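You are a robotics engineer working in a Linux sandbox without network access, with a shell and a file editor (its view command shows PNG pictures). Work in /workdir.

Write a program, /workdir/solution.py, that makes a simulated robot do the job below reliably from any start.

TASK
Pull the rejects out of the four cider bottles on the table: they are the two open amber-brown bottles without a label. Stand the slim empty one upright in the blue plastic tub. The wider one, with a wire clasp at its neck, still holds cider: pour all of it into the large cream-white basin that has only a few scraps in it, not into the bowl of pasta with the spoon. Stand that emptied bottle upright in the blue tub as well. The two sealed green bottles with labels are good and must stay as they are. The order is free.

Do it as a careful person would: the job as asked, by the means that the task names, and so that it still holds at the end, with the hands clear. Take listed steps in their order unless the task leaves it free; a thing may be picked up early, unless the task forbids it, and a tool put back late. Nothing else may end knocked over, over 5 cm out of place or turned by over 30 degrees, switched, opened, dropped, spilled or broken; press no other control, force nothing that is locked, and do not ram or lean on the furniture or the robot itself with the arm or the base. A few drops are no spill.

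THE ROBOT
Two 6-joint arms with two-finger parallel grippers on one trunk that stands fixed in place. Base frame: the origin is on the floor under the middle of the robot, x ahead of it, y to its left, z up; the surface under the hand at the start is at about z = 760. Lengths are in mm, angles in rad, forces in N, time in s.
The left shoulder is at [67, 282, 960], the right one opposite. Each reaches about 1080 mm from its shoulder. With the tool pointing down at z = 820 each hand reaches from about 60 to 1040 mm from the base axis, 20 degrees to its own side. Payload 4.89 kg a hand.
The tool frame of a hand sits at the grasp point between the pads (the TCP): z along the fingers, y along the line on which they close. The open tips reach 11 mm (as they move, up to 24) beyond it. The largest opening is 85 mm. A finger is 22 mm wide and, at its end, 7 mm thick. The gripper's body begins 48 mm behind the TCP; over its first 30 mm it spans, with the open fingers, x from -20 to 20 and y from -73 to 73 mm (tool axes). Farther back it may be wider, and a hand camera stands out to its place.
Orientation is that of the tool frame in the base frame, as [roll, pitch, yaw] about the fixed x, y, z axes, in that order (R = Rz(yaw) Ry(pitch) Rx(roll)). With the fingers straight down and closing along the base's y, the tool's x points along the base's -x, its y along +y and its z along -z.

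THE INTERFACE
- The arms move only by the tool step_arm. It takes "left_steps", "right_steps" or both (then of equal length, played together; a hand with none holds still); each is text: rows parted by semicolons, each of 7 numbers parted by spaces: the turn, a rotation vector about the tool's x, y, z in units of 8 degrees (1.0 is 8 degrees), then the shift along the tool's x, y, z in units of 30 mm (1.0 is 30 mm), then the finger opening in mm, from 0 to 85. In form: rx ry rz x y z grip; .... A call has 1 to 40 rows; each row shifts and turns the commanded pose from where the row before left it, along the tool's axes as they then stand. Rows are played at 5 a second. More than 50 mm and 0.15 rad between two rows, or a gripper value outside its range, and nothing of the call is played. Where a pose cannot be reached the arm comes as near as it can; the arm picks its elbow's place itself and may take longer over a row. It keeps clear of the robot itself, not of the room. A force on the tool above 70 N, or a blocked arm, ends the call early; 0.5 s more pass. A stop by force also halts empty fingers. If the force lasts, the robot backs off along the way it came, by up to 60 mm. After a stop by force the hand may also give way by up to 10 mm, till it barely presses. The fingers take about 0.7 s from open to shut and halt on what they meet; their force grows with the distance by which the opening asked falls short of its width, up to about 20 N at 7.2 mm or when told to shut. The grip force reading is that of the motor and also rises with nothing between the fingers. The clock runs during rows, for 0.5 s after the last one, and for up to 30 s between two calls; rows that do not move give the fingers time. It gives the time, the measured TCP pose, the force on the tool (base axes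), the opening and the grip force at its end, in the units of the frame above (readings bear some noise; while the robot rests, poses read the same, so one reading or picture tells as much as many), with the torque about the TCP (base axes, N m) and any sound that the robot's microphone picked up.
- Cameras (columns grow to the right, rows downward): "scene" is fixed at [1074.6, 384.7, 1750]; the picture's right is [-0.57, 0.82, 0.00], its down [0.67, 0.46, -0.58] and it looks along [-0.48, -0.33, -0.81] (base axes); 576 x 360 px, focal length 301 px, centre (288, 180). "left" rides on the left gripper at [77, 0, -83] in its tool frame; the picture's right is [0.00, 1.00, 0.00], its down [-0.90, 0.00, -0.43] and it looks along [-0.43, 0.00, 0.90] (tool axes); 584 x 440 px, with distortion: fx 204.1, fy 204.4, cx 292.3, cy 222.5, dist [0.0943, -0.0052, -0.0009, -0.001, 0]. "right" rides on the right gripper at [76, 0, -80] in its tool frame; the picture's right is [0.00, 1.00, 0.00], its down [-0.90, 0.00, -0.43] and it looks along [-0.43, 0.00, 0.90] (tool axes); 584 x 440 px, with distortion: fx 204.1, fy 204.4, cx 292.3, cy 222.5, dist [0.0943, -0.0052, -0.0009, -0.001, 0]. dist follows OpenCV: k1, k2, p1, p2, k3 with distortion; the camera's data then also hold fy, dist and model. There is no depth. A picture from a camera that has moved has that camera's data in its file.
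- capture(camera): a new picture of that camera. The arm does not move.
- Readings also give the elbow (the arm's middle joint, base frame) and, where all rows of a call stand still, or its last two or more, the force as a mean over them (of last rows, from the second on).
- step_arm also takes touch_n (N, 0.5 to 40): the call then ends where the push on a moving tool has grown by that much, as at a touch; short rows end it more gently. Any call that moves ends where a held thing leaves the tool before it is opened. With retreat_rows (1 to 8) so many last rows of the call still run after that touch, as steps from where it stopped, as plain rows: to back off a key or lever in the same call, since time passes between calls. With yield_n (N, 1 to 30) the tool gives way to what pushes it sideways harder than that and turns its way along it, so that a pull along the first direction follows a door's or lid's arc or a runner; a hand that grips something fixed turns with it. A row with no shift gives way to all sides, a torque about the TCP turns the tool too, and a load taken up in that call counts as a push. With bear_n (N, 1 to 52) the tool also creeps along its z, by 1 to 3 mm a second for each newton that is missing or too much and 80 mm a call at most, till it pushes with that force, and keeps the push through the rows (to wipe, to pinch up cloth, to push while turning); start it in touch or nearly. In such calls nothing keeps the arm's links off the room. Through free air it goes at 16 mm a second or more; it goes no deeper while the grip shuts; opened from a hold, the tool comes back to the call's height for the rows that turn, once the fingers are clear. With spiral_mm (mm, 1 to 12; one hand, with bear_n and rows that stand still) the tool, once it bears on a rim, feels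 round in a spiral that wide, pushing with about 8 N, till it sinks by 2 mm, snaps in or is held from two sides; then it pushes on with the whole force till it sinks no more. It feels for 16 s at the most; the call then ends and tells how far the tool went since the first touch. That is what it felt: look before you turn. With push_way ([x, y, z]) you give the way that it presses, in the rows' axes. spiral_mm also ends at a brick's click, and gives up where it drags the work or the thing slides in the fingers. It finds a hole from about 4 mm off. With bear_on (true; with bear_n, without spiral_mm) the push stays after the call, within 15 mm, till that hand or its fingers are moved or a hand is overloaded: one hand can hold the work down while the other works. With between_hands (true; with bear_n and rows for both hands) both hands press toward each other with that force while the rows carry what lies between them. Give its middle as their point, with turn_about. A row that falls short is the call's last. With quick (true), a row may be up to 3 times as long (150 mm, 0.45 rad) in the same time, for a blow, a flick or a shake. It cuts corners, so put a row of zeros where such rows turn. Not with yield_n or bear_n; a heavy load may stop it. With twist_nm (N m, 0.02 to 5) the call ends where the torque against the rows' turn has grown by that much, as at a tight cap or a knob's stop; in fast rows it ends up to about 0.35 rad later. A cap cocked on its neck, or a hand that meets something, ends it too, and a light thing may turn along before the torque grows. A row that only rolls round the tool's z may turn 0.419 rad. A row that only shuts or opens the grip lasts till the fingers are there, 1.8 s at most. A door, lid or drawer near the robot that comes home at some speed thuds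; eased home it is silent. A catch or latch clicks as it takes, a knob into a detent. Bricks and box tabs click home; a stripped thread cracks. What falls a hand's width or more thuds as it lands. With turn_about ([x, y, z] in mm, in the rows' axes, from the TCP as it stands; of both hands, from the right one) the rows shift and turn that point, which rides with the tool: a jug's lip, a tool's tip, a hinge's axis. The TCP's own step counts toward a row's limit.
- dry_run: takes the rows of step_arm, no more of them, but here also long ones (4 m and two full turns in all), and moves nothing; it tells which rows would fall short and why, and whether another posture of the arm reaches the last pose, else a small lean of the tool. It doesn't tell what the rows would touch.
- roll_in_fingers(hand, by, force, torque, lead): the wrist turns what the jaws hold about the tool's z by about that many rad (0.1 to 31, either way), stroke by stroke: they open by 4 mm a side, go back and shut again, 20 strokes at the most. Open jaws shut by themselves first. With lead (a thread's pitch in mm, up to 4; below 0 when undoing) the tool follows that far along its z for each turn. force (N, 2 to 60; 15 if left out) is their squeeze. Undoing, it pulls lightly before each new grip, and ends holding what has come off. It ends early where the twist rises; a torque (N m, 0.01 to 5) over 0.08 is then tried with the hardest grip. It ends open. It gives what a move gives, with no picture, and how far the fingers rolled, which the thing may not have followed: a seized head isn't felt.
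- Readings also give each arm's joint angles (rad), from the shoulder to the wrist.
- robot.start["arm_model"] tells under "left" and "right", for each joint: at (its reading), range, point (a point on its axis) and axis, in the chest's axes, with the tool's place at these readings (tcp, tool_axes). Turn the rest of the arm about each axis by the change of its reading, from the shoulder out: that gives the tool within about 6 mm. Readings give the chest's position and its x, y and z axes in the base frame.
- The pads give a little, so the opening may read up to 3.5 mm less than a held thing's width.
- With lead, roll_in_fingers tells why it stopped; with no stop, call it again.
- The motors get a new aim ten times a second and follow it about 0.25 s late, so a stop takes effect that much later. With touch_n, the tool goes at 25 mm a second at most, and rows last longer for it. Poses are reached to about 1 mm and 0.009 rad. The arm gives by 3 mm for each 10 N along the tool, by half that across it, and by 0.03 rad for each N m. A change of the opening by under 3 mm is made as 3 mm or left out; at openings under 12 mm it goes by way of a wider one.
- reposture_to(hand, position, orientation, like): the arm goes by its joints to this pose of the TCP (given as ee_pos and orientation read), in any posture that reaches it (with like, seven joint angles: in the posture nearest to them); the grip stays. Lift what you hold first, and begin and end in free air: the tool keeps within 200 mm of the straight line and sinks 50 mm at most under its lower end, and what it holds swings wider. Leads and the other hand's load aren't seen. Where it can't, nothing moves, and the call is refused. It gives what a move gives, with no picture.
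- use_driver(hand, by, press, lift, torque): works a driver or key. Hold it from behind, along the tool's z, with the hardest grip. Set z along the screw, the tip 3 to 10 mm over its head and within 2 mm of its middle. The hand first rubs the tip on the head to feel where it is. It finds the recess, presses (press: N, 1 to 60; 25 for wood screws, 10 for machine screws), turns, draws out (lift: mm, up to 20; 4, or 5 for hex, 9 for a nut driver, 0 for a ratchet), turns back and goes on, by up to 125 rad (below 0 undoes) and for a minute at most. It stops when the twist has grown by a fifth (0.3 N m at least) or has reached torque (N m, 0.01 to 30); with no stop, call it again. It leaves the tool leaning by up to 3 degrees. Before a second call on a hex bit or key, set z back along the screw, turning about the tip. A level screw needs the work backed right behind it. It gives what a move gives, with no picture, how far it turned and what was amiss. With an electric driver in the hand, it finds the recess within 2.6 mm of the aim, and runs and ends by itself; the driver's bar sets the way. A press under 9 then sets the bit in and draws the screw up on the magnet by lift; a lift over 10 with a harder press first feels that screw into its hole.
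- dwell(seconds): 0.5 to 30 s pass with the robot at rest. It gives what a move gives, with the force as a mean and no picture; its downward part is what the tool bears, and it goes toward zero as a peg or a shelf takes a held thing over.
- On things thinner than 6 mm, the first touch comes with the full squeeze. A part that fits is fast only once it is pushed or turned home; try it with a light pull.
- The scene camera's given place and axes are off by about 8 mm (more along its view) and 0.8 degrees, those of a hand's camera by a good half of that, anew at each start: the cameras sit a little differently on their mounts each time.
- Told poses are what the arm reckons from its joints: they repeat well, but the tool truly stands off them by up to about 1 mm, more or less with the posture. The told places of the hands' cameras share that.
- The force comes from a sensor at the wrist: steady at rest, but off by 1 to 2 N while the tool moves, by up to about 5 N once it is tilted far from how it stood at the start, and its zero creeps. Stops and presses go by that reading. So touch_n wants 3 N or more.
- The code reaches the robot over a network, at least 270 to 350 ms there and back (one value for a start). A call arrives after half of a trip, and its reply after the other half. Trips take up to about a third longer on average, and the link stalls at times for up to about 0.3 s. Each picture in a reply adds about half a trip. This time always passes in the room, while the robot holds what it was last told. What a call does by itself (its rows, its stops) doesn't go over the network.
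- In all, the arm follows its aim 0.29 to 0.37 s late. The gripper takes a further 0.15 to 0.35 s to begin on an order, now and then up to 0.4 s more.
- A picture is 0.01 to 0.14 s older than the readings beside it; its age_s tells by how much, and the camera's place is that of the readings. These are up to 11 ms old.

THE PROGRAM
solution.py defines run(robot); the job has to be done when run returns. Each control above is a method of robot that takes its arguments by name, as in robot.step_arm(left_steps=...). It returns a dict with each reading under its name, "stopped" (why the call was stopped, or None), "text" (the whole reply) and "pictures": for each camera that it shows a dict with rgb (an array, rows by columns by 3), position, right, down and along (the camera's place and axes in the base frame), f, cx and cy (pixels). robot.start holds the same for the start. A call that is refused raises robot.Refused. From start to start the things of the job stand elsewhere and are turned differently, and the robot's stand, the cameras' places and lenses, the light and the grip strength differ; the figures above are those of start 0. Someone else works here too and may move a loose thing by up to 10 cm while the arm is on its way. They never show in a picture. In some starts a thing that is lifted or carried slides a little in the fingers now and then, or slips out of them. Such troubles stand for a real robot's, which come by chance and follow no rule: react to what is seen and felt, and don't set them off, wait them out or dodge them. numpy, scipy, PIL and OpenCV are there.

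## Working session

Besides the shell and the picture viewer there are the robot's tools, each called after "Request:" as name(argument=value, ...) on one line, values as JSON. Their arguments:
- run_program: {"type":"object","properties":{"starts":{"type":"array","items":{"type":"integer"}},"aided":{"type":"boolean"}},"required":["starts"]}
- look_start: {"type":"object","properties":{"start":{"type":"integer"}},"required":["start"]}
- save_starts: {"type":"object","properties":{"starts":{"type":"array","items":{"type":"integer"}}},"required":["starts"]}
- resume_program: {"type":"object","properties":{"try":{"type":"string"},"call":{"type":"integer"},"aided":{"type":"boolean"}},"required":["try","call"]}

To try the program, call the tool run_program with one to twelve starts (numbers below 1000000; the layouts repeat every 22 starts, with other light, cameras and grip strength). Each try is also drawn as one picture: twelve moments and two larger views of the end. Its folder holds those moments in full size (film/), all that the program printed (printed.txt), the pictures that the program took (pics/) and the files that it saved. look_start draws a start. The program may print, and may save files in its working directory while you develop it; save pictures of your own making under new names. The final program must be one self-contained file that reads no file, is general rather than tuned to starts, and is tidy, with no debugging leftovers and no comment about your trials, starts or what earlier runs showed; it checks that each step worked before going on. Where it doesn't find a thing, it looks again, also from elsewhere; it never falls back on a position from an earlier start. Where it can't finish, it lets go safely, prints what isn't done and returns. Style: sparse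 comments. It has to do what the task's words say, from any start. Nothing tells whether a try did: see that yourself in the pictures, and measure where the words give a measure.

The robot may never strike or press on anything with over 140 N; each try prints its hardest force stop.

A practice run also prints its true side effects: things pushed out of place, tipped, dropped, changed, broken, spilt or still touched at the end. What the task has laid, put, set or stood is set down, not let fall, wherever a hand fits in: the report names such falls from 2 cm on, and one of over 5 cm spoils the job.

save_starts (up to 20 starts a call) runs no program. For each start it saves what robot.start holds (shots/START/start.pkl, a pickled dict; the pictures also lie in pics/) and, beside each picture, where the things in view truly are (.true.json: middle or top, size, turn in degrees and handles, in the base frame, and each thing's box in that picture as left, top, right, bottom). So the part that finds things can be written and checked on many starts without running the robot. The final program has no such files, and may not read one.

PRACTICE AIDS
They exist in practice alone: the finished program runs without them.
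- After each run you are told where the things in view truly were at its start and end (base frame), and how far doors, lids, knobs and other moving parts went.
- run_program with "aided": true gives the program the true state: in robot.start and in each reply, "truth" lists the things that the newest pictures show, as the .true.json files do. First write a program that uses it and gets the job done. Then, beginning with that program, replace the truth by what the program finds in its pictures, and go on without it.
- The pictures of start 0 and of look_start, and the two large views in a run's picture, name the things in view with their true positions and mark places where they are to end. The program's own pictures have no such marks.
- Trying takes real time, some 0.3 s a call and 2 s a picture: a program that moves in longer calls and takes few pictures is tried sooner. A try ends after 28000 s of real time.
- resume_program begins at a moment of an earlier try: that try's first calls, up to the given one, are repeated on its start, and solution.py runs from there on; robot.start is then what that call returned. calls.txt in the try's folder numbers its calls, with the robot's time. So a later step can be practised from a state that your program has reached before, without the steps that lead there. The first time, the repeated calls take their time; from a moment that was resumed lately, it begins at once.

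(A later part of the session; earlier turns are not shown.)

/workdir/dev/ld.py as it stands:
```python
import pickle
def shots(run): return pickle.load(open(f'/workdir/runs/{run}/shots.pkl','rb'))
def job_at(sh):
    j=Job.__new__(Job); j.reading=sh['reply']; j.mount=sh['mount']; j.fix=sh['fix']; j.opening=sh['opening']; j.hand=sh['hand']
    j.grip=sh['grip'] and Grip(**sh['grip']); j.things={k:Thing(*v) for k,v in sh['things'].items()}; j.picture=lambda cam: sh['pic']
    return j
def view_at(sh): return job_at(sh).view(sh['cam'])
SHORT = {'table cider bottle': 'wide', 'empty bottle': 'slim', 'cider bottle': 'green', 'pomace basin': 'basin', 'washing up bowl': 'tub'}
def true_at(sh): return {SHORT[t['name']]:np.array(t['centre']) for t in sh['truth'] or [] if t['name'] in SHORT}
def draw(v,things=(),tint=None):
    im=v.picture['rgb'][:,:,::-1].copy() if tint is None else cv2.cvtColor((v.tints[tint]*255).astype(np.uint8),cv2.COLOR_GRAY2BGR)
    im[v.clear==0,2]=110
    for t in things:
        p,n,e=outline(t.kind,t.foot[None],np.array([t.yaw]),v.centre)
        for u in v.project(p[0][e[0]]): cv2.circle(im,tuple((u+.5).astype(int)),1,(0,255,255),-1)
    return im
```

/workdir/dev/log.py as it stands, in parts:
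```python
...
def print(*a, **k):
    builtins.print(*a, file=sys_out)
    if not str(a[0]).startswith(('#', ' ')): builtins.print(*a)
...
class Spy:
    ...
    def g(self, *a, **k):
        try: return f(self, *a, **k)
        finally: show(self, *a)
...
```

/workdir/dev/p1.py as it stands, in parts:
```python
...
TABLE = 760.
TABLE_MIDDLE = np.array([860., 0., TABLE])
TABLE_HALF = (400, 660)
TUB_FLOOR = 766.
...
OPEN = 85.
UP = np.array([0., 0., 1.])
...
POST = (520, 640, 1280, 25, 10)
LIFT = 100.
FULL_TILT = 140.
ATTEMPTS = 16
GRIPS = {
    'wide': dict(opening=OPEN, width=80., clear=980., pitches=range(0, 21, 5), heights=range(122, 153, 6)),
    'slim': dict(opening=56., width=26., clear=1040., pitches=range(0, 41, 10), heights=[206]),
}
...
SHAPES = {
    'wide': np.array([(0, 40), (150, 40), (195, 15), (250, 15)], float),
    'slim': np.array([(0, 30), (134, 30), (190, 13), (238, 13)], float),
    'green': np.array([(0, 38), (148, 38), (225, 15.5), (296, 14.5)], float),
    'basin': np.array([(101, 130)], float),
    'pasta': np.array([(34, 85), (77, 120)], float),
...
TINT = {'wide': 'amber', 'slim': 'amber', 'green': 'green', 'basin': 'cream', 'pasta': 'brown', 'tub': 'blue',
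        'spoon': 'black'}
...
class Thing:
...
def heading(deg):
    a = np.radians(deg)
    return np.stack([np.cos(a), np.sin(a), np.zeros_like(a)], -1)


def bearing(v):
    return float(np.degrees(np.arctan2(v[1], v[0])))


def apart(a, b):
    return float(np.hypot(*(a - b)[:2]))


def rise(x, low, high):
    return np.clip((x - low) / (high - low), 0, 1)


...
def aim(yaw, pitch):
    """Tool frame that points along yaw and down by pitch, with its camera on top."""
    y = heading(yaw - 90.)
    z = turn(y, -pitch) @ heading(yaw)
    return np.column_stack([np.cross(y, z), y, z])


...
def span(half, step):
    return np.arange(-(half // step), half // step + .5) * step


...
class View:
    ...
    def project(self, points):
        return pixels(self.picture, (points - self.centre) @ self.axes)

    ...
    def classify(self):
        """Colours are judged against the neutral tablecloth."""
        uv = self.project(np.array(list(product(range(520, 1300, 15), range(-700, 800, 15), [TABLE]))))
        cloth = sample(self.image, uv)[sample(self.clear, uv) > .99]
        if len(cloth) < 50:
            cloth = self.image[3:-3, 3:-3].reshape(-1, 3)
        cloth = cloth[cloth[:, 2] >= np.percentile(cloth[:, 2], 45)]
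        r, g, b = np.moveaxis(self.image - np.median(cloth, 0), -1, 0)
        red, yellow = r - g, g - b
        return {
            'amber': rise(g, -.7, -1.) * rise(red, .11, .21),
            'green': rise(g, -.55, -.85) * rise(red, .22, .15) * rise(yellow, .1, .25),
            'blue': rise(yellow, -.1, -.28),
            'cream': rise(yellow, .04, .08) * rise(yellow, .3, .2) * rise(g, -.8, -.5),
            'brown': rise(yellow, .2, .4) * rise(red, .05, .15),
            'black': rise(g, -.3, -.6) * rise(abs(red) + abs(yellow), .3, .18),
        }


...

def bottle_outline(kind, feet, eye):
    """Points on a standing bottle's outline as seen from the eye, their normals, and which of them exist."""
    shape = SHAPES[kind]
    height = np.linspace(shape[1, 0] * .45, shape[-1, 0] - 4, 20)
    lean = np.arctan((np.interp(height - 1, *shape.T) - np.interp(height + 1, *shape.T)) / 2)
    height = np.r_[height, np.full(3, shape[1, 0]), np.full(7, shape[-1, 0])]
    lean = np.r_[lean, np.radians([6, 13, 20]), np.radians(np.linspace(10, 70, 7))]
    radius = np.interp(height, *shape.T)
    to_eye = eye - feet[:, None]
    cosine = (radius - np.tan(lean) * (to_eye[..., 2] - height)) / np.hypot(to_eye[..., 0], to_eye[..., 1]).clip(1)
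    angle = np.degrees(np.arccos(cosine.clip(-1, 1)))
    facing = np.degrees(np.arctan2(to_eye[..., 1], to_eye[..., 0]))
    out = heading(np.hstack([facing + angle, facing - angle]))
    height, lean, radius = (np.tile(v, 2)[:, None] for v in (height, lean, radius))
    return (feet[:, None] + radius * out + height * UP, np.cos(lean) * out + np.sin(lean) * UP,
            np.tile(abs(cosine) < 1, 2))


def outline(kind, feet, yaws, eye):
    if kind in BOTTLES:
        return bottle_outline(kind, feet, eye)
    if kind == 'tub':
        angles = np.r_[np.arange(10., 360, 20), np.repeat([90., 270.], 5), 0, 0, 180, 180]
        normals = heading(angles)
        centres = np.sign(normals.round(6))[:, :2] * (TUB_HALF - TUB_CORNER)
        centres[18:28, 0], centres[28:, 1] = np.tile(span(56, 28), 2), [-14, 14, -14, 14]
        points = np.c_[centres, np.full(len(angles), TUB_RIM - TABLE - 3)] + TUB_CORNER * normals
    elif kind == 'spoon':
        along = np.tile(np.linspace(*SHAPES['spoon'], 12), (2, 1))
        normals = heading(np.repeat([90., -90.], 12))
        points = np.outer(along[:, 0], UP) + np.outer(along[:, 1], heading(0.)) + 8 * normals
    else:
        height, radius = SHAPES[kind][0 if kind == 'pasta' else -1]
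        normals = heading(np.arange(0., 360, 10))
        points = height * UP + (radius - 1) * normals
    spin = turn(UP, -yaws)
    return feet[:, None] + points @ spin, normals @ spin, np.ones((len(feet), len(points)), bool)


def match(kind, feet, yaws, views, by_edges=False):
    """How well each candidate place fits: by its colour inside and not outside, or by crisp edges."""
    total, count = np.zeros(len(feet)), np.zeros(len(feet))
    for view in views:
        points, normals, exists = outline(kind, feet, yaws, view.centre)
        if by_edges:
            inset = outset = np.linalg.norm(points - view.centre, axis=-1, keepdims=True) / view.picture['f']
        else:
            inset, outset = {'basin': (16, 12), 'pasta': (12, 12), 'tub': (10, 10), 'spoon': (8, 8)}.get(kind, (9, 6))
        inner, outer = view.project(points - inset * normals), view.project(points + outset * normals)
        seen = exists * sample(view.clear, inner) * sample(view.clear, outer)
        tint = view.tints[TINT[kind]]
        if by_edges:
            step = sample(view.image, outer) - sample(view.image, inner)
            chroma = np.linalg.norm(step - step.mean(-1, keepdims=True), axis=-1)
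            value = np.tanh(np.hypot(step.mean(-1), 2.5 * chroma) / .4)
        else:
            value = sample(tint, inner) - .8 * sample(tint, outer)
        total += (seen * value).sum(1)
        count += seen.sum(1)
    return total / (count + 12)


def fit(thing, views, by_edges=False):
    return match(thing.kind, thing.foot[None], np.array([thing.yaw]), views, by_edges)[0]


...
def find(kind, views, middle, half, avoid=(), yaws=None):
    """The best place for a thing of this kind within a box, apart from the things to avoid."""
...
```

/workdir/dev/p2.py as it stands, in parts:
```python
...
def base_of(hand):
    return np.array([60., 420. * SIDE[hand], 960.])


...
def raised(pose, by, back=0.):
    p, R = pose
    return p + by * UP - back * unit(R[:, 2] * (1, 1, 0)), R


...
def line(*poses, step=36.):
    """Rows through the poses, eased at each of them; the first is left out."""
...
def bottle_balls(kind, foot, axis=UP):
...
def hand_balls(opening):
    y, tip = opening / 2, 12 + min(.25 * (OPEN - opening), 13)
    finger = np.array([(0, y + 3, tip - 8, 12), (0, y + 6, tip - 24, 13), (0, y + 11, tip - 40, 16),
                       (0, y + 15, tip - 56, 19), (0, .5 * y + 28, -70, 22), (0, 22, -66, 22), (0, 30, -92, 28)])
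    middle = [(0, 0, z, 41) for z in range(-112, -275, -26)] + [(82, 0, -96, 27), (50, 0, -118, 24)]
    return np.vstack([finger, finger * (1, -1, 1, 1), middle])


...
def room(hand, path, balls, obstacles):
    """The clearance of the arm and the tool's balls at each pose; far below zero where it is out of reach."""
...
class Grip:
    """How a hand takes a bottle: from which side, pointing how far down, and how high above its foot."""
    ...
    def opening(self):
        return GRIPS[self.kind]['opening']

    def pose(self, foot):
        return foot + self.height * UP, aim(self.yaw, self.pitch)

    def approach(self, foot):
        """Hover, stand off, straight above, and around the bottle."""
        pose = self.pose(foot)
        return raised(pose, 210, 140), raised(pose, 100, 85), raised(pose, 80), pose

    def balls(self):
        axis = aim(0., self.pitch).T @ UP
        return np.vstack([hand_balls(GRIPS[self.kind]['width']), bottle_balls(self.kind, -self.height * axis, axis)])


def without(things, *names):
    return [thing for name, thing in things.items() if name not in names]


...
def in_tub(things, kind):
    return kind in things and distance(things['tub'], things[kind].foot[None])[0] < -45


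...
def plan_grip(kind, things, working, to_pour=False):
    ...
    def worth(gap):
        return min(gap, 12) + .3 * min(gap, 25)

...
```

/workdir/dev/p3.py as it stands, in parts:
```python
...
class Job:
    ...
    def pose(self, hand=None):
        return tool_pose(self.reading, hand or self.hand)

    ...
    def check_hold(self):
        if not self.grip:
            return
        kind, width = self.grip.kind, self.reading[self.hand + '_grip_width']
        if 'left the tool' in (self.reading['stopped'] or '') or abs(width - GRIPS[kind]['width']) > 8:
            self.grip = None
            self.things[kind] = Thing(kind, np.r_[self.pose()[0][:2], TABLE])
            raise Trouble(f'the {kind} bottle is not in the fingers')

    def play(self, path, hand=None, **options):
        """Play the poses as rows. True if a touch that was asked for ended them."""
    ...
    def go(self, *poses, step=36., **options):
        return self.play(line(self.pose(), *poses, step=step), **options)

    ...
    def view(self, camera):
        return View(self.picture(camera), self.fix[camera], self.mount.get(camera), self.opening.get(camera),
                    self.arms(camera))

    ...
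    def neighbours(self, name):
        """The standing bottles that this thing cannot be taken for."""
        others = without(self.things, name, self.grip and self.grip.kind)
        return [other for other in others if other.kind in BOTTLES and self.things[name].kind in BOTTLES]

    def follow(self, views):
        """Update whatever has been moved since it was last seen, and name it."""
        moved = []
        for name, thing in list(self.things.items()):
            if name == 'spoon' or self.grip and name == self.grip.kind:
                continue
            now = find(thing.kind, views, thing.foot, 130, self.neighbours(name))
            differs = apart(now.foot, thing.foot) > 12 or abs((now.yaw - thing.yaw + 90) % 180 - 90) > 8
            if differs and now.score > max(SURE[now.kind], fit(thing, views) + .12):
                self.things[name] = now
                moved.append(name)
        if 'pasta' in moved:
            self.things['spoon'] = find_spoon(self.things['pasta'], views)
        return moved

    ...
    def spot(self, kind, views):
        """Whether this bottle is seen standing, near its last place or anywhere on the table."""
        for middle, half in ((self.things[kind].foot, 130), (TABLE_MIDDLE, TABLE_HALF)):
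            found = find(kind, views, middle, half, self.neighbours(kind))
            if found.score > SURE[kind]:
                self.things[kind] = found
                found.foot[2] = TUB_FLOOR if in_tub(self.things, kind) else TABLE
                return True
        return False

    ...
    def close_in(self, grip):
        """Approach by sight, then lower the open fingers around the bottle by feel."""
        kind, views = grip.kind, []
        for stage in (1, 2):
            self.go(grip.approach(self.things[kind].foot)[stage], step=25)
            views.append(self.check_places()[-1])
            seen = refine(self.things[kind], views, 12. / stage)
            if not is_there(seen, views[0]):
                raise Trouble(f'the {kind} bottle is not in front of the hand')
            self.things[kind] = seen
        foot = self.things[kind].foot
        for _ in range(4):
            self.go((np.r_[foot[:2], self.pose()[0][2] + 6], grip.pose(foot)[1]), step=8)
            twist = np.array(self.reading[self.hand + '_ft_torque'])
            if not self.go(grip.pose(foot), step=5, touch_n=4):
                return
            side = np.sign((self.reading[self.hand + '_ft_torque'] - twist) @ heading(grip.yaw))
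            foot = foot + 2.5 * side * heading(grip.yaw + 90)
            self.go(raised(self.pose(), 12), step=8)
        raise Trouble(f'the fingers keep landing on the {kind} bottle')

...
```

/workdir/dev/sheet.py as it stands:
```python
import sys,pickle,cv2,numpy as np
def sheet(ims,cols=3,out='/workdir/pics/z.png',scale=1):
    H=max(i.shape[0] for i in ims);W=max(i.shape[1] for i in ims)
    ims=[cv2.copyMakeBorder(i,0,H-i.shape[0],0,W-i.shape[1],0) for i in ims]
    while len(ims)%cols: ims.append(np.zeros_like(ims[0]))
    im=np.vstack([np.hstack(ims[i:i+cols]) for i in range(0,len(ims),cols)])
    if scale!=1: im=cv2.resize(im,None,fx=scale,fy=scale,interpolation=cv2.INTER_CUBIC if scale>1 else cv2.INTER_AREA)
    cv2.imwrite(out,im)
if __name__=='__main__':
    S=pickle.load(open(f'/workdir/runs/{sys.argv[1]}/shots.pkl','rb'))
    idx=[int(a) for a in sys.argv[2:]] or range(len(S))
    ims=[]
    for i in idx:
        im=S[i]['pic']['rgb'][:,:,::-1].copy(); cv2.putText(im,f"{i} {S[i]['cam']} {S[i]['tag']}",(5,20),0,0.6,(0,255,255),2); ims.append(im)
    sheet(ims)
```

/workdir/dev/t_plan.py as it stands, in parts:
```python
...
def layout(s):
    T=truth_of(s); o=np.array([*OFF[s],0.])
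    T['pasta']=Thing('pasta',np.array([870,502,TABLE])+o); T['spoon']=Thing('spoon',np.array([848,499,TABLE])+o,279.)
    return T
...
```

```bash
cd /workdir/dev; cat > t5.py <<'E'
exec(open('p1.py').read()+open('p2.py').read()+open('p3.py').read()+open('ld.py').read())
import glob,copy,time
def held(grip,view,pose,free):
    p,R=pose; best=(-1,)
    for pitch in grip.pitch+span(20,1):
        frame=R@aim(0.,pitch).T
        local=copy.copy(view); local.centre,local.axes=frame.T@(view.centre-p),frame.T@view.axes
        feet=np.array(list(product(span(free,2),span(1.5,1.5),-grip.height-np.arange(-10,45,1.))))
        sc=match(grip.kind,feet,np.zeros(len(feet)),[local],True); i=sc.argmax()
        if sc[i]>best[0]: best=sc[i],pitch,feet[i],frame
    return best
for r in sorted(glob.glob('/workdir/runs/012*/shots.pkl')):
    r=r.split('/')[-2]
    for s in shots(r):
        if s['grip'] and s['cam']==s['hand']:
            j=job_at(s); g=j.grip; j.opening=dict(j.opening); j.opening[j.hand]=s['reply'][j.hand+'_grip_width']+(2 if g.kind=='wide' else 0)
            v=j.view(j.hand); pose=j.pose(); p,R=pose
            tr=[t for t in s['truth'] if SHORT.get(t['name'])==g.kind][0]
            if tr['tilt']>30: continue
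            o=f"{r[4:]} {g.kind} h{g.height:.0f} p{g.pitch:.0f} true tilt {tr['tilt']} "
            for free in (0,8):
                t=time.time(); sc,pitch,foot,frame=held(g,v,pose,free)
                c=p+frame@(foot+SHAPES[g.kind][-1,0]/2*UP)
                o+=f"| sc {sc:.2f} dh {-foot[2]-g.height:.0f} dp {pitch-g.pitch:.0f} off {foot[0]:.0f} err {(frame.T@(c-tr['centre'])).round()[[0,2]]} "
            print(o)
E
python3 t5.py
```

```text
start0 wide h134 p20 true tilt 0 | sc 0.50 dh 24 dp -1 off 0 err [ -0. -24.] | sc 0.55 dh -4 dp 1 off 2 err [2. 4.] 
start0 wide h134 p20 true tilt 0 | sc 0.49 dh 25 dp 0 off 0 err [  1. -25.] | sc 0.55 dh 6 dp 4 off 4 err [ 5. -6.] 
start0 slim h206 p0 true tilt 0 | sc 0.51 dh 5 dp -19 off 0 err [-18.  -6.] | sc 0.51 dh 4 dp -15 off -4 err [-16.  -4.] 
start16 wide h122 p10 true tilt 6 | sc 0.47 dh 21 dp -1 off 0 err [ 4. -2.] | sc 0.53 dh 17 dp 2 off -4 err [1. 2.] 
start16 wide h122 p10 true tilt 8 | sc 0.48 dh 31 dp 5 off 0 err [  5. -15.] | sc 0.51 dh 31 dp 4 off -2 err [  2. -15.] 
start16 slim h206 p0 true tilt 1 | sc 0.39 dh 31 dp 16 off 0 err [ 30. -21.] | sc 0.40 dh 37 dp 13 off 6 err [ 31. -25.] 
start2 wide h134 p20 true tilt 0 | sc 0.53 dh 23 dp -1 off 0 err [  0. -20.] | sc 0.59 dh 24 dp 2 off 4 err [  5. -21.] 
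start2 wide h134 p20 true tilt 2 | sc 0.50 dh 8 dp 1 off 0 err [ 2. -1.] | sc 0.50 dh 8 dp 1 off 0 err [ 2. -1.] 
start2 slim h206 p0 true tilt 1 | sc 0.35 dh 4 dp -20 off 0 err [-30.   2.] | sc 0.38 dh 5 dp -20 off 2 err [-28.   1.] 
start3 wide h134 p20 true tilt 0 | sc 0.52 dh -2 dp -3 off 0 err [3. 2.] | sc 0.56 dh -3 dp 3 off 4 err [8. 3.] 
start3 wide h134 p20 true tilt 0 | sc 0.52 dh -4 dp -1 off 0 err [3. 4.] | sc 0.52 dh -4 dp 0 off 2 err [6. 4.] 
start3 slim h206 p0 true tilt 0 | sc 0.48 dh 2 dp -18 off 0 err [-24.  -5.] | sc 0.50 dh 2 dp -20 off 2 err [-25.  -6.] 
start4 wide h140 p20 true tilt 0 | sc 0.53 dh 0 dp -1 off 0 err [4. 1.] | sc 0.53 dh 0 dp -1 off 0 err [4. 1.] 
start4 wide h140 p20 true tilt 1 | sc 0.48 dh 14 dp -7 off 0 err [  1. -11.] | sc 0.48 dh 14 dp -7 off 0 err [  1. -11.] 
start4 slim h206 p0 true tilt 0 | sc 0.50 dh -2 dp -17 off 0 err [-21.   0.] | sc 0.51 dh -2 dp -20 off -4 err [-30.  -1.] 
start5 wide h134 p20 true tilt 0 | sc 0.49 dh 0 dp 3 off 0 err [5. 4.] | sc 0.49 dh 1 dp 1 off -2 err [3. 3.] 
start5 wide h134 p20 true tilt 3 | sc 0.44 dh 18 dp 5 off 0 err [  7. -12.] | sc 0.47 dh 20 dp 1 off -8 err [ -2. -13.] 
start5 slim h206 p0 true tilt 0 | sc 0.46 dh 1 dp -20 off 0 err [-26.  -5.] | sc 0.49 dh 1 dp -20 off 8 err [-18.  -5.] 
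```

```bash
cd /workdir/dev; cat t_plan.py; cat load.py | head -40; cat t_all.py
```

```text
exec(open('p1.py').read()+open('p2.py').read()+open('load.py').read())
from multiprocessing import Pool
OFF={0:(0,0),1:(0,-50),2:(50,0),3:(0,-50),4:(0,0),5:(0,-50),6:(0,-100),7:(0,0),8:(0,-50),9:(0,-50),10:(0,-50),11:(50,-50),12:(50,-100),13:(50,-50),14:(0,-100),15:(0,0),16:(0,-100),17:(0,-50),18:(0,-100),19:(50,-50),20:(50,-50),21:(50,0)}
def layout(s):
    T=truth_of(s); o=np.array([*OFF[s],0.])
    T['pasta']=Thing('pasta',np.array([870,502,TABLE])+o); T['spoon']=Thing('spoon',np.array([848,499,TABLE])+o,279.)
    return T
def g2s(g,foot): return f"{g.hand[0]} off{g.yaw-bearing(foot-base_of(g.hand)):+.0f} p{g.pitch:.0f} h{g.height:.0f}"
def rr(g,a,b,balls,obs):
    r=route(g.hand,a,b,balls,obs,30)
    return 'NOROUTE' if r is None else f"[{len(r)}:{room(g.hand,r,balls,obs).min():.0f}]"
def f(s):
    T=layout(s); t=time.time(); o=f'{s:2d}'
    for kind in ('wide','slim'):
        sc,g=plan_grip(kind,T,"left",kind=="wide")
        if g is None: return o+' NOGRIP'
        foot=T[kind].foot; ap=g.approach(foot)
        o+=f" | {g2s(g,foot)} s{sc:.0f} gap{room(g.hand,line(*ap),hand_balls(g.opening),without(T,kind)).min():.0f}"
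        at=(np.array([560.,280*SIDE[g.hand],1250]),aim(0.,45.))
        o+=rr(g,at,ap[0],hand_balls(g.opening),without(T))
        at=raised(ap[-1],LIFT)
        if kind=='wide':
            ps,way=plan_pour(g,T); o+=f" pour{ps:.0f} off{way[0]-bearing(T['basin'].foot-base_of(g.hand)):+.0f},{way[1]},{way[2]}"
            p0=pour_path(g,T['basin'],*way,[0])[0]
            o+=rr(g,at,p0,g.balls(),without(T,kind)); at=p0
            spots=tub_spots(T['tub'])
            alt=[]
            for sp in spots:
                alt.append(min(plan_stand(g,T,[sp])[0],plan_grip('slim',{**T,'wide':Thing("wide",sp)},"left")[0]+7))
            o+=f" alt{np.round(alt)}"; spots=[spots[np.argmax(alt)]]
        else: spots=tub_spots(T['tub'])
        ss,g2,spot=plan_stand(g,T,spots); o+=f" stand{ss:.0f} {g2s(g2,spot)}"
        o+=rr(g,at,raised(g2.pose(spot),140),g.balls(),without(T,kind))
        T[kind]=Thing(kind,spot)
    return o+f" {time.time()-t:.0f}s"
if __name__=='__main__':
  with Pool(2) as p:
    for o in p.imap(f,range(22)): print(o,flush=True)
import pickle,glob,re,os,time,sys
cv2.setNumThreads(0)
DATA=pickle.load(open('/workdir/dev/data.pkl','rb'))
def truth_of(s):
    T={}
    for k,xy,yaw in DATA[s%22]['truth']:
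        if k=='green': k='green 2' if 'green 1' in T else 'green 1'
        T[k]=Thing(k.split()[0],np.array([*xy,TABLE]),yaw)
    return T
def surveys():
    fx=pickle.load(open('fx.pkl','rb')) if os.path.exists('fx.pkl') else {}
    out=[]
    for f in glob.glob('/workdir/runs/00[678]_start*/shots.pkl'):
        s=int(re.search(r'start(\d+)',f)[1]); D=pickle.load(open(f,'rb')); st=D['start']
        M={h:told_mount(st,h) for h in SIDE}
        P={h:[st['pictures'][h]]+[x['pic'] for x in D['shots'] if x['cam']==h] for h in SIDE}
        if s not in fx: fx[s]={h:calibrate_mount(M[h],P[h]) for h in SIDE}
        out.append(dict(s=s,M=M,P=P,F=fx[s],scene=D['shots'][-1],truth=truth_of(s)))
    pickle.dump(fx,open('fx.pkl','wb'))
    return sorted(out,key=lambda d:d['s']%22)
def views_of(d): return [View(p,d['F'][h],d['M'][h]) for h in SIDE for p in d['P'][h]]
def report(T,truth):
    o=''
    for k,t in T.items():
        c=[x for x in truth.values() if x.kind==t.kind]
        if c:
            x=min(c,key=lambda x:apart(x.foot,t.foot)); e=t.foot-x.foot
            o+=f" {k[:2]}({e[0]:+.0f},{e[1]:+.0f}"+(f",{(t.yaw-x.yaw+90)%180-90:+.0f}°" if k=='tub' else '')+f" {t.score:.2f})"
        else: o+=f" {k[:2]}[{t.foot[0]:.0f},{t.foot[1]:.0f}"+(f",{t.yaw:.0f}°" if k=='spoon' else '')+f" {t.score:.2f}]"
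    return o
exec(open('p1.py').read()+open('p2.py').read()+open('load.py').read())
from multiprocessing import Pool
def f(d):
    t=time.time(); T=find_all(views_of(d)); return f"{d['s']:2d} {time.time()-t:.0f}s"+report(T,d['truth']),T
S=surveys()
with Pool(2) as p:
    R=[]
    for o,T in p.imap(f,S): print(o,flush=True); R.append({k:(t.kind,t.foot,t.yaw,t.score) for k,t in T.items()})
pickle.dump(R,open('found.pkl','wb'))
```

```bash
cd /workdir/dev; cat > t6.py <<'E'
src=open('t_plan.py').read(); exec(src[:src.index('def g2s')])
for s in range(22):
    T=layout(s); foot=T['wide'].foot; o=f'{s:2d} {foot[:2]} '
    for h in (116,122,128,134,140):
        best=(-999,)
        for off,pitch in product(span(48,6),(0,5,10,15,20,25)):
            g=Grip('left','wide',bearing(foot-base_of('left'))+off,float(pitch),float(h)); L=line(*g.approach(foot),step=25)
            gap=room('left',L,hand_balls(85.),without(T,'wide')).min()
            if pitch<=20 and gap-.01*abs(off)-.02*pitch>best[0]: best=(gap-.01*abs(off)-.02*pitch,gap,off,pitch,L)
        L=best[4]; who=min((k for k in T if k!='wide'),key=lambda k:room('left',L,hand_balls(85.),[T[k]]).min())
        o+=f'| h{h} {best[1]:.0f} o{best[2]:.0f} p{best[3]} {who[:2]} '
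    print(o)
E
python3 t6.py
```

```text
 0 [944. 338.] | h116 -4 o-36 p20 sp | h122 1 o6 p20 sp | h128 7 o6 p20 sp | h134 13 o6 p20 sp | h140 19 o6 p20 sp 
 1 [944. 288.] | h116 -3 o12 p20 sp | h122 2 o12 p20 sp | h128 8 o12 p20 sp | h134 13 o12 p20 sp | h140 19 o12 p20 sp 
 2 [994. 338.] | h116 -1 o30 p20 sp | h122 4 o30 p20 sp | h128 9 o30 p20 sp | h134 14 o30 p20 sp | h140 20 o30 p20 sp 
 3 [944. 288.] | h116 -0 o36 p20 sp | h122 5 o36 p20 sp | h128 10 o36 p20 sp | h134 13 o12 p20 sp | h140 19 o12 p20 sp 
 4 [944. 338.] | h116 -4 o-36 p20 sp | h122 1 o-42 p20 sp | h128 7 o-42 p20 sp | h134 12 o-42 p20 sp | h140 17 o-42 p20 sp 
 5 [944. 288.] | h116 -3 o12 p20 sp | h122 2 o12 p20 sp | h128 8 o12 p20 sp | h134 13 o-42 p20 sp | h140 16 o-42 p15 sp 
 6 [944. 238.] | h116 -1 o42 p20 sp | h122 4 o42 p20 sp | h128 9 o42 p20 sp | h134 15 o42 p20 sp | h140 20 o42 p20 sp 
 7 [944. 338.] | h116 -4 o-36 p20 sp | h122 1 o6 p20 sp | h128 7 o6 p20 sp | h134 13 o6 p20 sp | h140 18 o0 p20 sp 
 8 [1090.  460.] | h116 17 o0 p10 pa | h122 23 o0 p10 pa | h128 20 o0 p5 pa | h134 26 o0 p5 pa | h140 32 o0 p5 pa 
 9 [944. 288.] | h116 -0 o36 p20 sp | h122 5 o36 p20 sp | h128 10 o36 p20 sp | h134 15 o36 p20 sp | h140 20 o36 p20 sp 
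10 [1072.  450.] | h116 27 o0 p15 pa | h122 33 o0 p15 pa | h128 39 o0 p15 pa | h134 45 o0 p15 pa | h140 41 o0 p10 pa 
11 [994. 288.] | h116 -3 o30 p20 sp | h122 2 o12 p20 sp | h128 8 o12 p20 sp | h134 13 o12 p20 sp | h140 19 o12 p20 sp 
12 [994. 238.] | h116 -4 o12 p20 sp | h122 2 o12 p20 sp | h128 7 o12 p20 sp | h134 13 o12 p20 sp | h140 19 o12 p20 sp 
13 [1106.  463.] | h116 8 o0 p5 pa | h122 4 o0 p0 pa | h128 10 o0 p0 pa | h134 16 o0 p0 pa | h140 22 o0 p0 pa 
14 [1055.  408.] | h116 36 o0 p20 pa | h122 42 o0 p20 pa | h128 48 o0 p20 pa | h134 45 o0 p15 pa | h140 51 o0 p15 pa 
15 [944. 338.] | h116 -1 o36 p20 sp | h122 4 o36 p20 sp | h128 9 o36 p20 sp | h134 14 o30 p20 sp | h140 20 o30 p20 sp 
16 [1077.  398.] | h116 17 o0 p10 pa | h122 23 o0 p10 pa | h128 29 o0 p10 pa | h134 35 o0 p10 pa | h140 41 o0 p10 pa 
17 [944. 288.] | h116 -0 o36 p20 sp | h122 5 o36 p20 sp | h128 10 o36 p20 sp | h134 15 o36 p20 sp | h140 20 o36 p20 sp 
18 [944. 238.] | h116 -3 o-42 p15 sp | h122 2 o-42 p15 sp | h128 7 o12 p20 sp | h134 13 o12 p20 sp | h140 19 o12 p20 sp 
19 [994. 288.] | h116 -3 o30 p20 sp | h122 2 o12 p20 sp | h128 8 o12 p20 sp | h134 13 o12 p20 sp | h140 19 o12 p20 sp 
20 [994. 288.] | h116 -3 o12 p20 sp | h122 2 o12 p20 sp | h128 7 o6 p20 sp | h134 11 o0 p20 sp | h140 14 o-6 p20 sp 
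21 [994. 338.] | h116 -1 o30 p20 sp | h122 4 o30 p20 sp | h128 9 o30 p20 sp | h134 13 o6 p20 sp | h140 19 o6 p20 sp 
```

```bash
cd /workdir/dev; python3 - <<'E'
s=open('p1.py').read()
a=s.index("def bottle_outline"); b=s.index("def outline(")
s=s[:a]+'''def bottle_outline(kind, feet, eye, by_edges):
    """Points on a standing bottle's outline as seen from the eye, their normals, and which of them exist."""
    shape = SHAPES[kind]
    height = np.linspace(shape[1, 0] * .45, shape[-1, 0] - 4, 20)
    lean = np.arctan((np.interp(height - 1, *shape.T) - np.interp(height + 1, *shape.T)) / 2)
    height, lean = np.r_[height, np.full(3, shape[1, 0])], np.r_[lean, np.radians([6, 13, 20])]
    if not by_edges:
        height, lean = np.r_[height, np.full(7, shape[-1, 0])], np.r_[lean, np.radians(np.linspace(10, 70, 7))]
    radius = np.interp(height, *shape.T) * (.98 if by_edges else 1)
    to_eye = eye - feet[:, None]
    cosine = (radius - np.tan(lean) * (to_eye[..., 2] - height)) / np.hypot(to_eye[..., 0], to_eye[..., 1]).clip(1)
    if by_edges:
        # The dark ring of the mouth tells the distance best.
        height, radius = (np.r_[v, np.full(16, top)] for v, top in zip((height, radius), shape[-1]))
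        lean = np.r_[lean, np.zeros(16)]
        cosine = np.c_[cosine, np.tile(np.cos(np.radians(np.linspace(10, 174, 16))), (len(feet), 1))]
    angle = np.degrees(np.arccos(cosine.clip(-1, 1)))
    facing = np.degrees(np.arctan2(to_eye[..., 1], to_eye[..., 0]))
    out = heading(np.hstack([facing + angle, facing - angle]))
    height, lean, radius = (np.tile(v, 2)[:, None] for v in (height, lean, radius))
    return (feet[:, None] + radius * out + height * UP, np.cos(lean) * out + np.sin(lean) * UP,
            np.tile(abs(cosine) < 1, 2))


'''+s[b:]
s=s.replace("def outline(kind, feet, yaws, eye):","def outline(kind, feet, yaws, eye, by_edges=False):").replace("return bottle_outline(kind, feet, eye)\n","return bottle_outline(kind, feet, eye, by_edges)\n")
s=s.replace("outline(kind, feet, yaws, view.centre)","outline(kind, feet, yaws, view.centre, by_edges)")
s=s.replace("""        tint = view.tints[TINT[kind]]
""","""        tint = view.tints['amber on blue' if feet[0, 2] == TUB_FLOOR else TINT[kind]]
""")
s=s.replace("""            'green': rise(g, -.55""","""            'amber on blue': rise(g, -.6, -.9) * rise(yellow, -.25, -.1) * rise(red, -.08, .02),
            'green': rise(g, -.55""")
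s=s.replace("LIFT = 100.\n","LIFT = 100.\nSLIDE = 30.\n")
s=s.replace("dict(opening=OPEN, width=80., clear=980.,","dict(opening=OPEN, width=80., short=2., clear=980.,").replace("dict(opening=56., width=26., clear=1040.,","dict(opening=56., width=26., short=4., clear=1040.,")
open('p1.py','w').write(s)
s=open('p2.py').read()
s=s.replace("        return foot + self.height * UP, aim(self.yaw, self.pitch)\n","        return raised((foot, aim(self.yaw, self.pitch)), self.height, GRIPS[self.kind]['short'])\n")
s=s.replace('''        axis = aim(0., self.pitch).T @ UP
        return np.vstack([hand_balls(GRIPS[self.kind]['width']), bottle_balls(self.kind, -self.height * axis, axis)])
''','''        """The hand with the bottle, and room under its foot in case it slides."""
        axis = aim(0., self.pitch).T @ UP
        held, slid = (bottle_balls(self.kind, -(self.height + by) * axis, axis) for by in (0, SLIDE))
        return np.vstack([hand_balls(GRIPS[self.kind]['width']), held, slid[:1]])
''')
s=s.replace("return min(gap, 12) + .3 * min(gap, 25)","return 1.3 * min(gap, 6) + .25 * min(gap, 25)")
open('p2.py','w').write(s)
s=open('p3.py').read()
s=s.replace("            self.go((np.r_[foot[:2], self.pose()[0][2] + 6], grip.pose(foot)[1]), step=8)\n","            p, R = grip.pose(foot)\n            self.go((np.r_[p[:2], self.pose()[0][2] + 6], R), step=8)\n")
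s=s.replace("if not self.go(grip.pose(foot), step=5, touch_n=4):","if not self.go((p, R), step=5, touch_n=4):")
s=s.replace("""            differs = apart(now.foot, thing.foot) > 12 or abs((now.yaw - thing.yaw + 90) % 180 - 90) > 8
            if differs and now.score""","""            shifted = apart(now.foot, thing.foot) > (22 if thing.kind == 'green' else 12)
            turned = abs((now.yaw - thing.yaw + 90) % 180 - 90) > 8
            if (shifted or turned) and now.score""")
open('p3.py','w').write(s)
E
cat > t7.py <<'E'
exec(open('p1.py').read()+open('p2.py').read()+open('p3.py').read()+open('ld.py').read())
import glob
from sheet import sheet
ims=[]
for r in sorted(glob.glob('/workdir/runs/01[0-2]*/shots.pkl')):
    r=r.split('/')[-2]
    if r=='010_start12': continue
    S=shots(r); last=max(i for i,s in enumerate(S) if s['cam']=='scene'); idx=[last,last+1,last+2]
    j=job_at(S[last]); V=[view_at(S[i]) for i in idx]; tr={}
    for i in idx: tr.update(true_at(S[i]))
    o=r
    for k in ('wide','slim'):
        t=find(k,V,j.things[k].foot,130,j.neighbours(k))
        # negative: other places in tub
        tub=j.things['tub']; neg=find(k,V,j.things[k].foot,130,j.neighbours(k)+[t])
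        o+=f" | {k} {t.score:.2f} err {(t.foot-tr[k])[:2].round()} {[round(float(fit(t,[v])),2) for v in V]} neg {neg.score:.2f}"
    print(o)
    v=V[0]; u=v.project(tub.foot+120*UP).astype(int)
    for im in (draw(v),draw(v,[],'amber on blue')): ims.append(cv2.resize(cv2.copyMakeBorder(im,60,60,60,60,0)[u[1]:u[1]+120,u[0]:u[0]+120],None,fx=1.6,fy=1.6))
sheet(ims,10)
E
python3 t7.py
```

```text
010_start13 | wide 0.72 err [-2.  1.] [0.62, 0.61, 0.66] neg 0.32 | slim 0.68 err [-1.  4.] [0.69, 0.45, 0.61] neg 0.38
010_start6 | wide 0.77 err [-3.  2.] [0.69, 0.71, 0.55] neg 0.39 | slim 0.83 err [-3.  1.] [0.74, 0.71, 0.1] neg 0.38
011_start10 | wide 0.88 err [-0. -1.] [0.81, 0.76, 0.59] neg 0.36 | slim 0.88 err [ 2. -2.] [0.78, 0.78, 0.0] neg 0.36
011_start12 | wide 0.84 err [-2.  1.] [0.76, 0.74, 0.7] neg 0.34 | slim 0.81 err [0. 2.] [0.54, 0.69, 0.66] neg 0.40
011_start14 | wide 0.70 err [-1. -2.] [0.54, 0.56, 0.71] neg 0.21 | slim 0.68 err [-2.  0.] [0.63, 0.49, 0.61] neg 0.30
011_start16 | wide 0.83 err [-2. -1.] [0.78, 0.72, 0.66] neg 0.36 | slim 0.78 err [1. 4.] [0.6, 0.73, 0.62] neg 0.51
011_start19 | wide 0.76 err [-2.  3.] [0.75, 0.53, 0.72] neg 0.28 | slim 0.79 err [-1.  2.] [0.81, 0.53, 0.69] neg 0.42
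011_start9 | wide 0.75 err [-1.  1.] [0.62, 0.71, 0.44] neg 0.23 | slim 0.73 err [-1. -0.] [0.76, 0.48, 0.69] neg 0.20
012_start0 | wide 0.74 err [ 2. -1.] [0.67, 0.66, 0.47] neg 0.29 | slim 0.64 err [ 1. -1.] [0.72, 0.43, 0.2] neg 0.32
012_start16 | wide 0.83 err [-2. -2.] [0.75, 0.72, 0.65] neg 0.34 | slim 0.72 err [-1. -1.] [0.38, 0.79, 0.61] neg 0.50
012_start2 | wide 0.68 err [-0.  3.] [0.5, 0.6, 0.63] neg 0.21 | slim 0.72 err [0. 4.] [0.51, 0.44, 0.73] neg 0.23
012_start3 | wide 0.76 err [-2.  0.] [0.65, 0.67, 0.64] neg 0.34 | slim 0.51 err [ 2. -2.] [0.46, 0.46, 0.21] neg 0.46
012_start4 | wide 0.85 err [ 2. -2.] [0.76, 0.76, 0.45] neg 0.29 | slim 0.90 err [ 1. -1.] [0.81, 0.8, 0.13] neg 0.42
012_start5 | wide 0.77 err [ 5. -1.] [0.79, 0.62, 0.46] neg 0.27 | slim 0.72 err [ 5. -3.] [0.8, 0.48, 0.36] neg 0.35
```

View /workdir/pics/z.png

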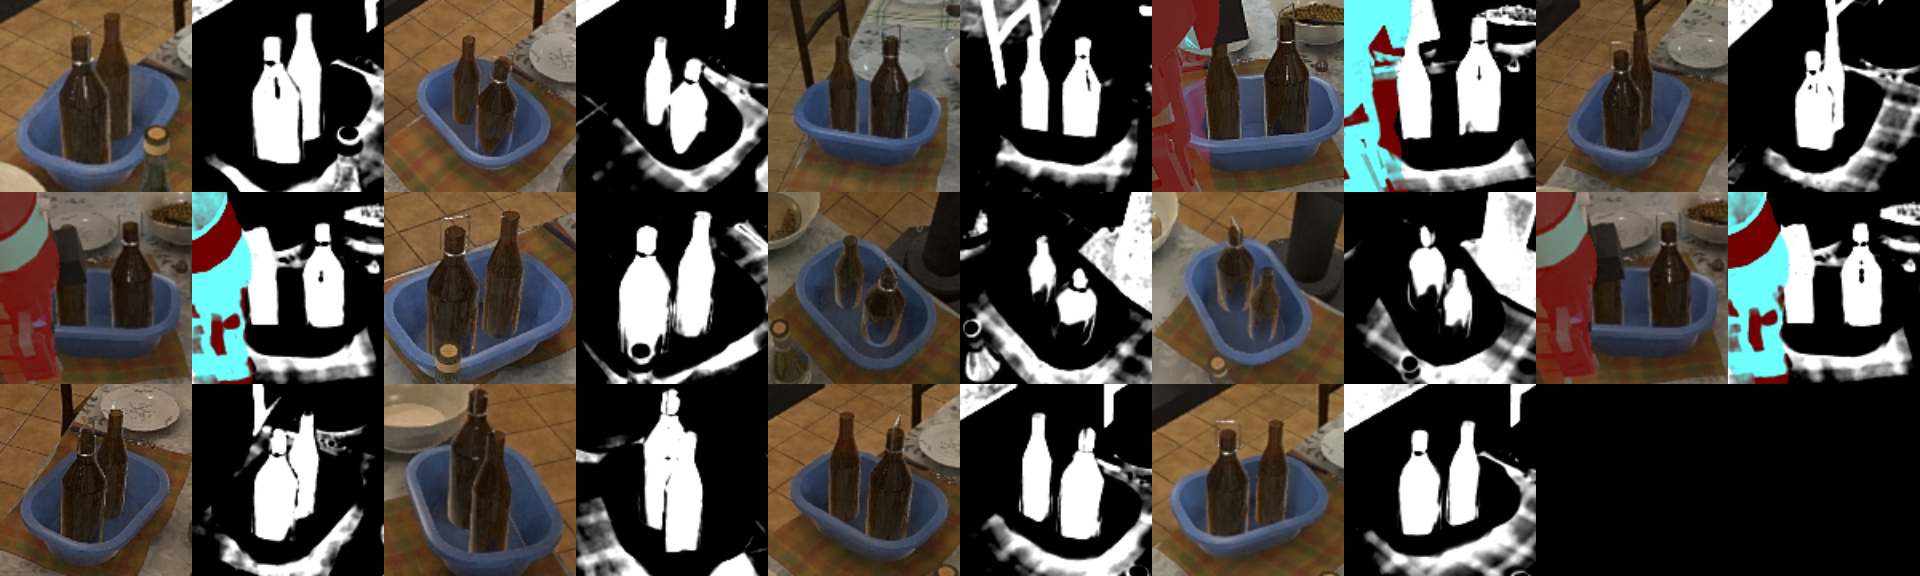

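```bash
cd /workdir/dev; python3 - <<'E'
s=open('p3.py').read()
s=s.replace('''            self.things[kind] = Thing(kind, np.r_[self.pose()[0][:2], TABLE])
''','''            self.things[kind] = Thing(kind, np.r_[self.pose()[0][:2], TABLE])
            if in_tub(self.things, kind):
                self.things[kind].foot[2] = TUB_FLOOR
''')
s=s.replace('''    def follow(self, views):''','''    def search_area(self, thing):
        """A bottle in the tub goes where the tub goes; anything else stays near its last place."""
        if thing.foot[2] == TUB_FLOOR:
            return np.r_[self.things['tub'].foot[:2], TUB_FLOOR], 66
        return thing.foot, 130

    def follow(self, views):''')
s=s.replace("now = find(thing.kind, views, thing.foot, 130, self.neighbours(name))","now = find(thing.kind, views, *self.search_area(thing), self.neighbours(name))")
s=s.replace("for middle, half in ((self.things[kind].foot, 130), (TABLE_MIDDLE, TABLE_HALF)):","for middle, half in (self.search_area(self.things[kind]), (TABLE_MIDDLE, TABLE_HALF)):")
open('p3.py','w').write(s)
s=open('t7.py').read()
s=s.replace("j.things[k].foot,130,","*j.search_area(j.things[k]),").replace("sheet(ims,10)","")
open('t7.py','w').write(s)
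E
python3 t7.py | cut -c1-150; python3 t_all.py | cut -c1-200
```

```text
010_start13 | wide 0.72 err [-2.  1.] [0.62, 0.61, 0.66] neg 0.28 | slim 0.68 err [-1.  4.] [0.69, 0.45, 0.61] neg 0.43
010_start6 | wide 0.76 err [-3.  2.] [0.69, 0.7, 0.55] neg 0.39 | slim 0.83 err [-3.  1.] [0.74, 0.71, 0.1] neg 0.35
011_start10 | wide 0.88 err [-0. -1.] [0.81, 0.76, 0.59] neg 0.35 | slim 0.88 err [ 1. -2.] [0.78, 0.78, 0.0] neg 0.36
011_start12 | wide 0.84 err [-2.  0.] [0.76, 0.74, 0.7] neg 0.34 | slim 0.81 err [0. 2.] [0.54, 0.69, 0.66] neg 0.41
011_start14 | wide 0.70 err [-1. -2.] [0.54, 0.56, 0.71] neg 0.32 | slim 0.68 err [-2. -0.] [0.63, 0.5, 0.6] neg 0.12
011_start16 | wide 0.83 err [-2. -1.] [0.78, 0.72, 0.66] neg 0.36 | slim 0.78 err [1. 4.] [0.6, 0.73, 0.62] neg 0.50
011_start19 | wide 0.76 err [-2.  3.] [0.75, 0.53, 0.72] neg 0.28 | slim 0.79 err [-1.  3.] [0.81, 0.53, 0.69] neg 0.43
011_start9 | wide 0.75 err [-1.  1.] [0.63, 0.71, 0.44] neg 0.13 | slim 0.73 err [-1. -0.] [0.76, 0.48, 0.69] neg 0.12
012_start0 | wide 0.74 err [ 2. -1.] [0.67, 0.66, 0.47] neg 0.14 | slim 0.64 err [ 1. -2.] [0.72, 0.43, 0.2] neg 0.09
012_start16 | wide 0.82 err [-2. -2.] [0.75, 0.72, 0.65] neg 0.34 | slim 0.72 err [-1. -1.] [0.39, 0.79, 0.62] neg 0.50
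012_start2 | wide 0.68 err [-0.  3.] [0.5, 0.6, 0.63] neg 0.20 | slim 0.72 err [0. 4.] [0.51, 0.45, 0.74] neg 0.22
012_start3 | wide 0.76 err [-1. -0.] [0.65, 0.67, 0.64] neg 0.10 | slim 0.51 err [ 2. -4.] [0.45, 0.46, 0.2] neg 0.08
012_start4 | wide 0.84 err [ 2. -3.] [0.76, 0.76, 0.45] neg 0.26 | slim 0.90 err [ 1. -1.] [0.81, 0.79, 0.13] neg 0.43
012_start5 | wide 0.77 err [ 5. -1.] [0.79, 0.62, 0.46] neg 0.20 | slim 0.72 err [ 5. -3.] [0.8, 0.47, 0.36] neg 0.28
22 13s ba(+0,+1 0.70) pa[874,502 0.56] tu(-0,-1,-0° 0.87) sp[848,496,282° 0.49] gr(+3,-2 0.46) gr(+2,-2 0.41) sl(+2,-2 0.60) wi(+3,-1 0.51)
23 14s ba(-1,+1 0.69) pa[870,451 0.59] tu(-1,+0,-1° 0.87) sp[849,448,280° 0.53] gr(-2,-1 0.49) gr(-2,+0 0.42) sl(-2,-0 0.71) wi(-4,-3 0.47)
24 14s ba(+2,+3 0.62) pa[923,505 0.56] tu(+1,-1,-1° 0.85) sp[894,498,283° 0.45] gr(+0,-1 0.44) gr(-0,+1 0.39) sl(+1,-0 0.75) wi(+3,-2 0.57)
25 16s ba(-2,-0 0.69) pa[870,453 0.62] tu(+0,-1,-0° 0.88) sp[844,448,281° 0.55] gr(-1,-2 0.51) gr(-2,-1 0.45) sl(-2,-1 0.71) wi(-2,-2 0.59)
26 17s ba(-4,+2 0.79) pa[867,502 0.61] tu(-3,+1,+0° 0.84) sp[844,497,282° 0.55] gr(-1,-0 0.45) gr(-5,+3 0.38) sl(-3,-0 0.72) wi(-1,-1 0.50)
27 14s ba(-2,-1 0.66) pa[871,457 0.53] tu(+0,+1,-0° 0.86) sp[847,453,280° 0.41] gr(+4,-0 0.46) gr(+2,+3 0.39) sl(+1,+1 0.69) wi(+0,-2 0.49)
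 6 17s ba(-4,+2 0.67) pa[868,402 0.58] tu(-3,-1,-2° 0.86) sp[844,397,281° 0.61] gr(-6,-2 0.48) gr(-4,+1 0.42) sl(-5,+1 0.70) wi(-4,-3 0.62)
29 14s ba(-4,+1 0.74) pa[867,500 0.58] tu(-1,+1,+0° 0.88) sp[847,496,281° 0.46] gr(-0,-0 0.44) gr(-4,+0 0.38) sl(-2,-1 0.69) wi(-3,-3 0.48)
 8 14s ba(+4,+3 0.76) pa[865,443 0.54] tu(+3,+0,-0° 0.86) sp[844,439,283° 0.33] gr(-2,-1 0.46) gr(+1,-4 0.40) sl(+0,-3 0.67) wi(+7,-0 0.50)
 9 15s ba(-3,+0 0.74) pa[871,454 0.63] tu(-3,+0,-0° 0.88) sp[845,449,281° 0.55] gr(-3,-1 0.50) gr(-2,+1 0.42) sl(-2,+0 0.70) wi(-4,-4 0.59)
32 15s ba(+2,+4 0.74) pa[874,460 0.63] tu(-1,-1,+1° 0.85) sp[850,455,280° 0.40] gr(+2,+3 0.48) gr(-3,+0 0.46) sl(+3,+3 0.65) wi(-1,+2 0.48)
33 15s ba(-1,+6 0.68) pa[919,456 0.62] tu(-2,+0,+0° 0.84) sp[901,454,279° 0.49] gr(-7,-1 0.48) gr(-5,+5 0.40) sl(-3,+3 0.74) wi(-5,+0 0.62)
12 14s ba(-3,+2 0.76) pa[919,402 0.56] tu(-2,+2,-1° 0.87) sp[898,398,281° 0.57] gr(-2,+0 0.46) gr(-3,+2 0.41) sl(-2,+0 0.73) wi(-3,-1 0.60)
35 15s ba(-3,+3 0.68) pa[916,452 0.56] tu(-2,+1,-0° 0.88) sp[895,448,280° 0.53] gr(-4,-1 0.45) gr(-6,+0 0.40) sl(-2,-1 0.71) wi(-5,-0 0.43)
36 14s ba(-1,+1 0.72) pa[870,404 0.64] tu(+1,+0,-0° 0.88) sp[849,401,280° 0.68] gr(+3,+1 0.47) gr(+1,+4 0.42) sl(+2,+2 0.71) wi(+2,+2 0.43)
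37 17s ba(+3,-0 0.60) pa[868,506 0.59] tu(+1,-0,-1° 0.81) sp[844,501,281° 0.49] gr(+4,-5 0.41) gr(+7,-3 0.40) sl(+6,-3 0.63) wi(-3,-1 0.46)
38 15s ba(-6,+1 0.65) pa[870,403 0.57] tu(-4,-0,+0° 0.86) sp[838,397,282° 0.59] gr(-1,-0 0.48) gr(-0,+3 0.43) sl(-2,+0 0.71) wi(-0,+2 0.40)
39 17s ba(-2,+2 0.67) pa[868,454 0.59] tu(-0,+1,+0° 0.86) sp[844,450,280° 0.52] gr(-3,+2 0.48) gr(-1,+2 0.40) sl(-2,+1 0.66) wi(-3,-0 0.64)
18 16s ba(-3,+2 0.71) pa[866,404 0.55] tu(-3,-1,-1° 0.87) sp[842,399,281° 0.48] gr(-2,-1 0.42) gr(-3,+0 0.36) sl(-4,-1 0.64) wi(-4,-3 0.52)
19 16s ba(-1,+2 0.57) pa[917,456 0.53] tu(-1,+1,+1° 0.89) sp[894,451,282° 0.56] gr(-0,+1 0.52) gr(-0,+3 0.39) sl(-1,+1 0.77) wi(-2,+1 0.63)
20 18s ba(+0,+1 0.71) pa[923,451 0.55] tu(+1,-1,+0° 0.88) sp[899,447,281° 0.50] gr(+4,+0 0.41) gr(+2,-1 0.42) sl(+2,-2 0.73) wi(+0,-3 0.49)
21 14s ba(-3,+1 0.69) pa[926,507 0.50] tu(+0,-1,-0° 0.87) sp[902,504,278° 0.38] gr(-0,-2 0.53) gr(-1,+2 0.44) sl(-2,+0 0.78) wi(+4,-1 0.52)
```

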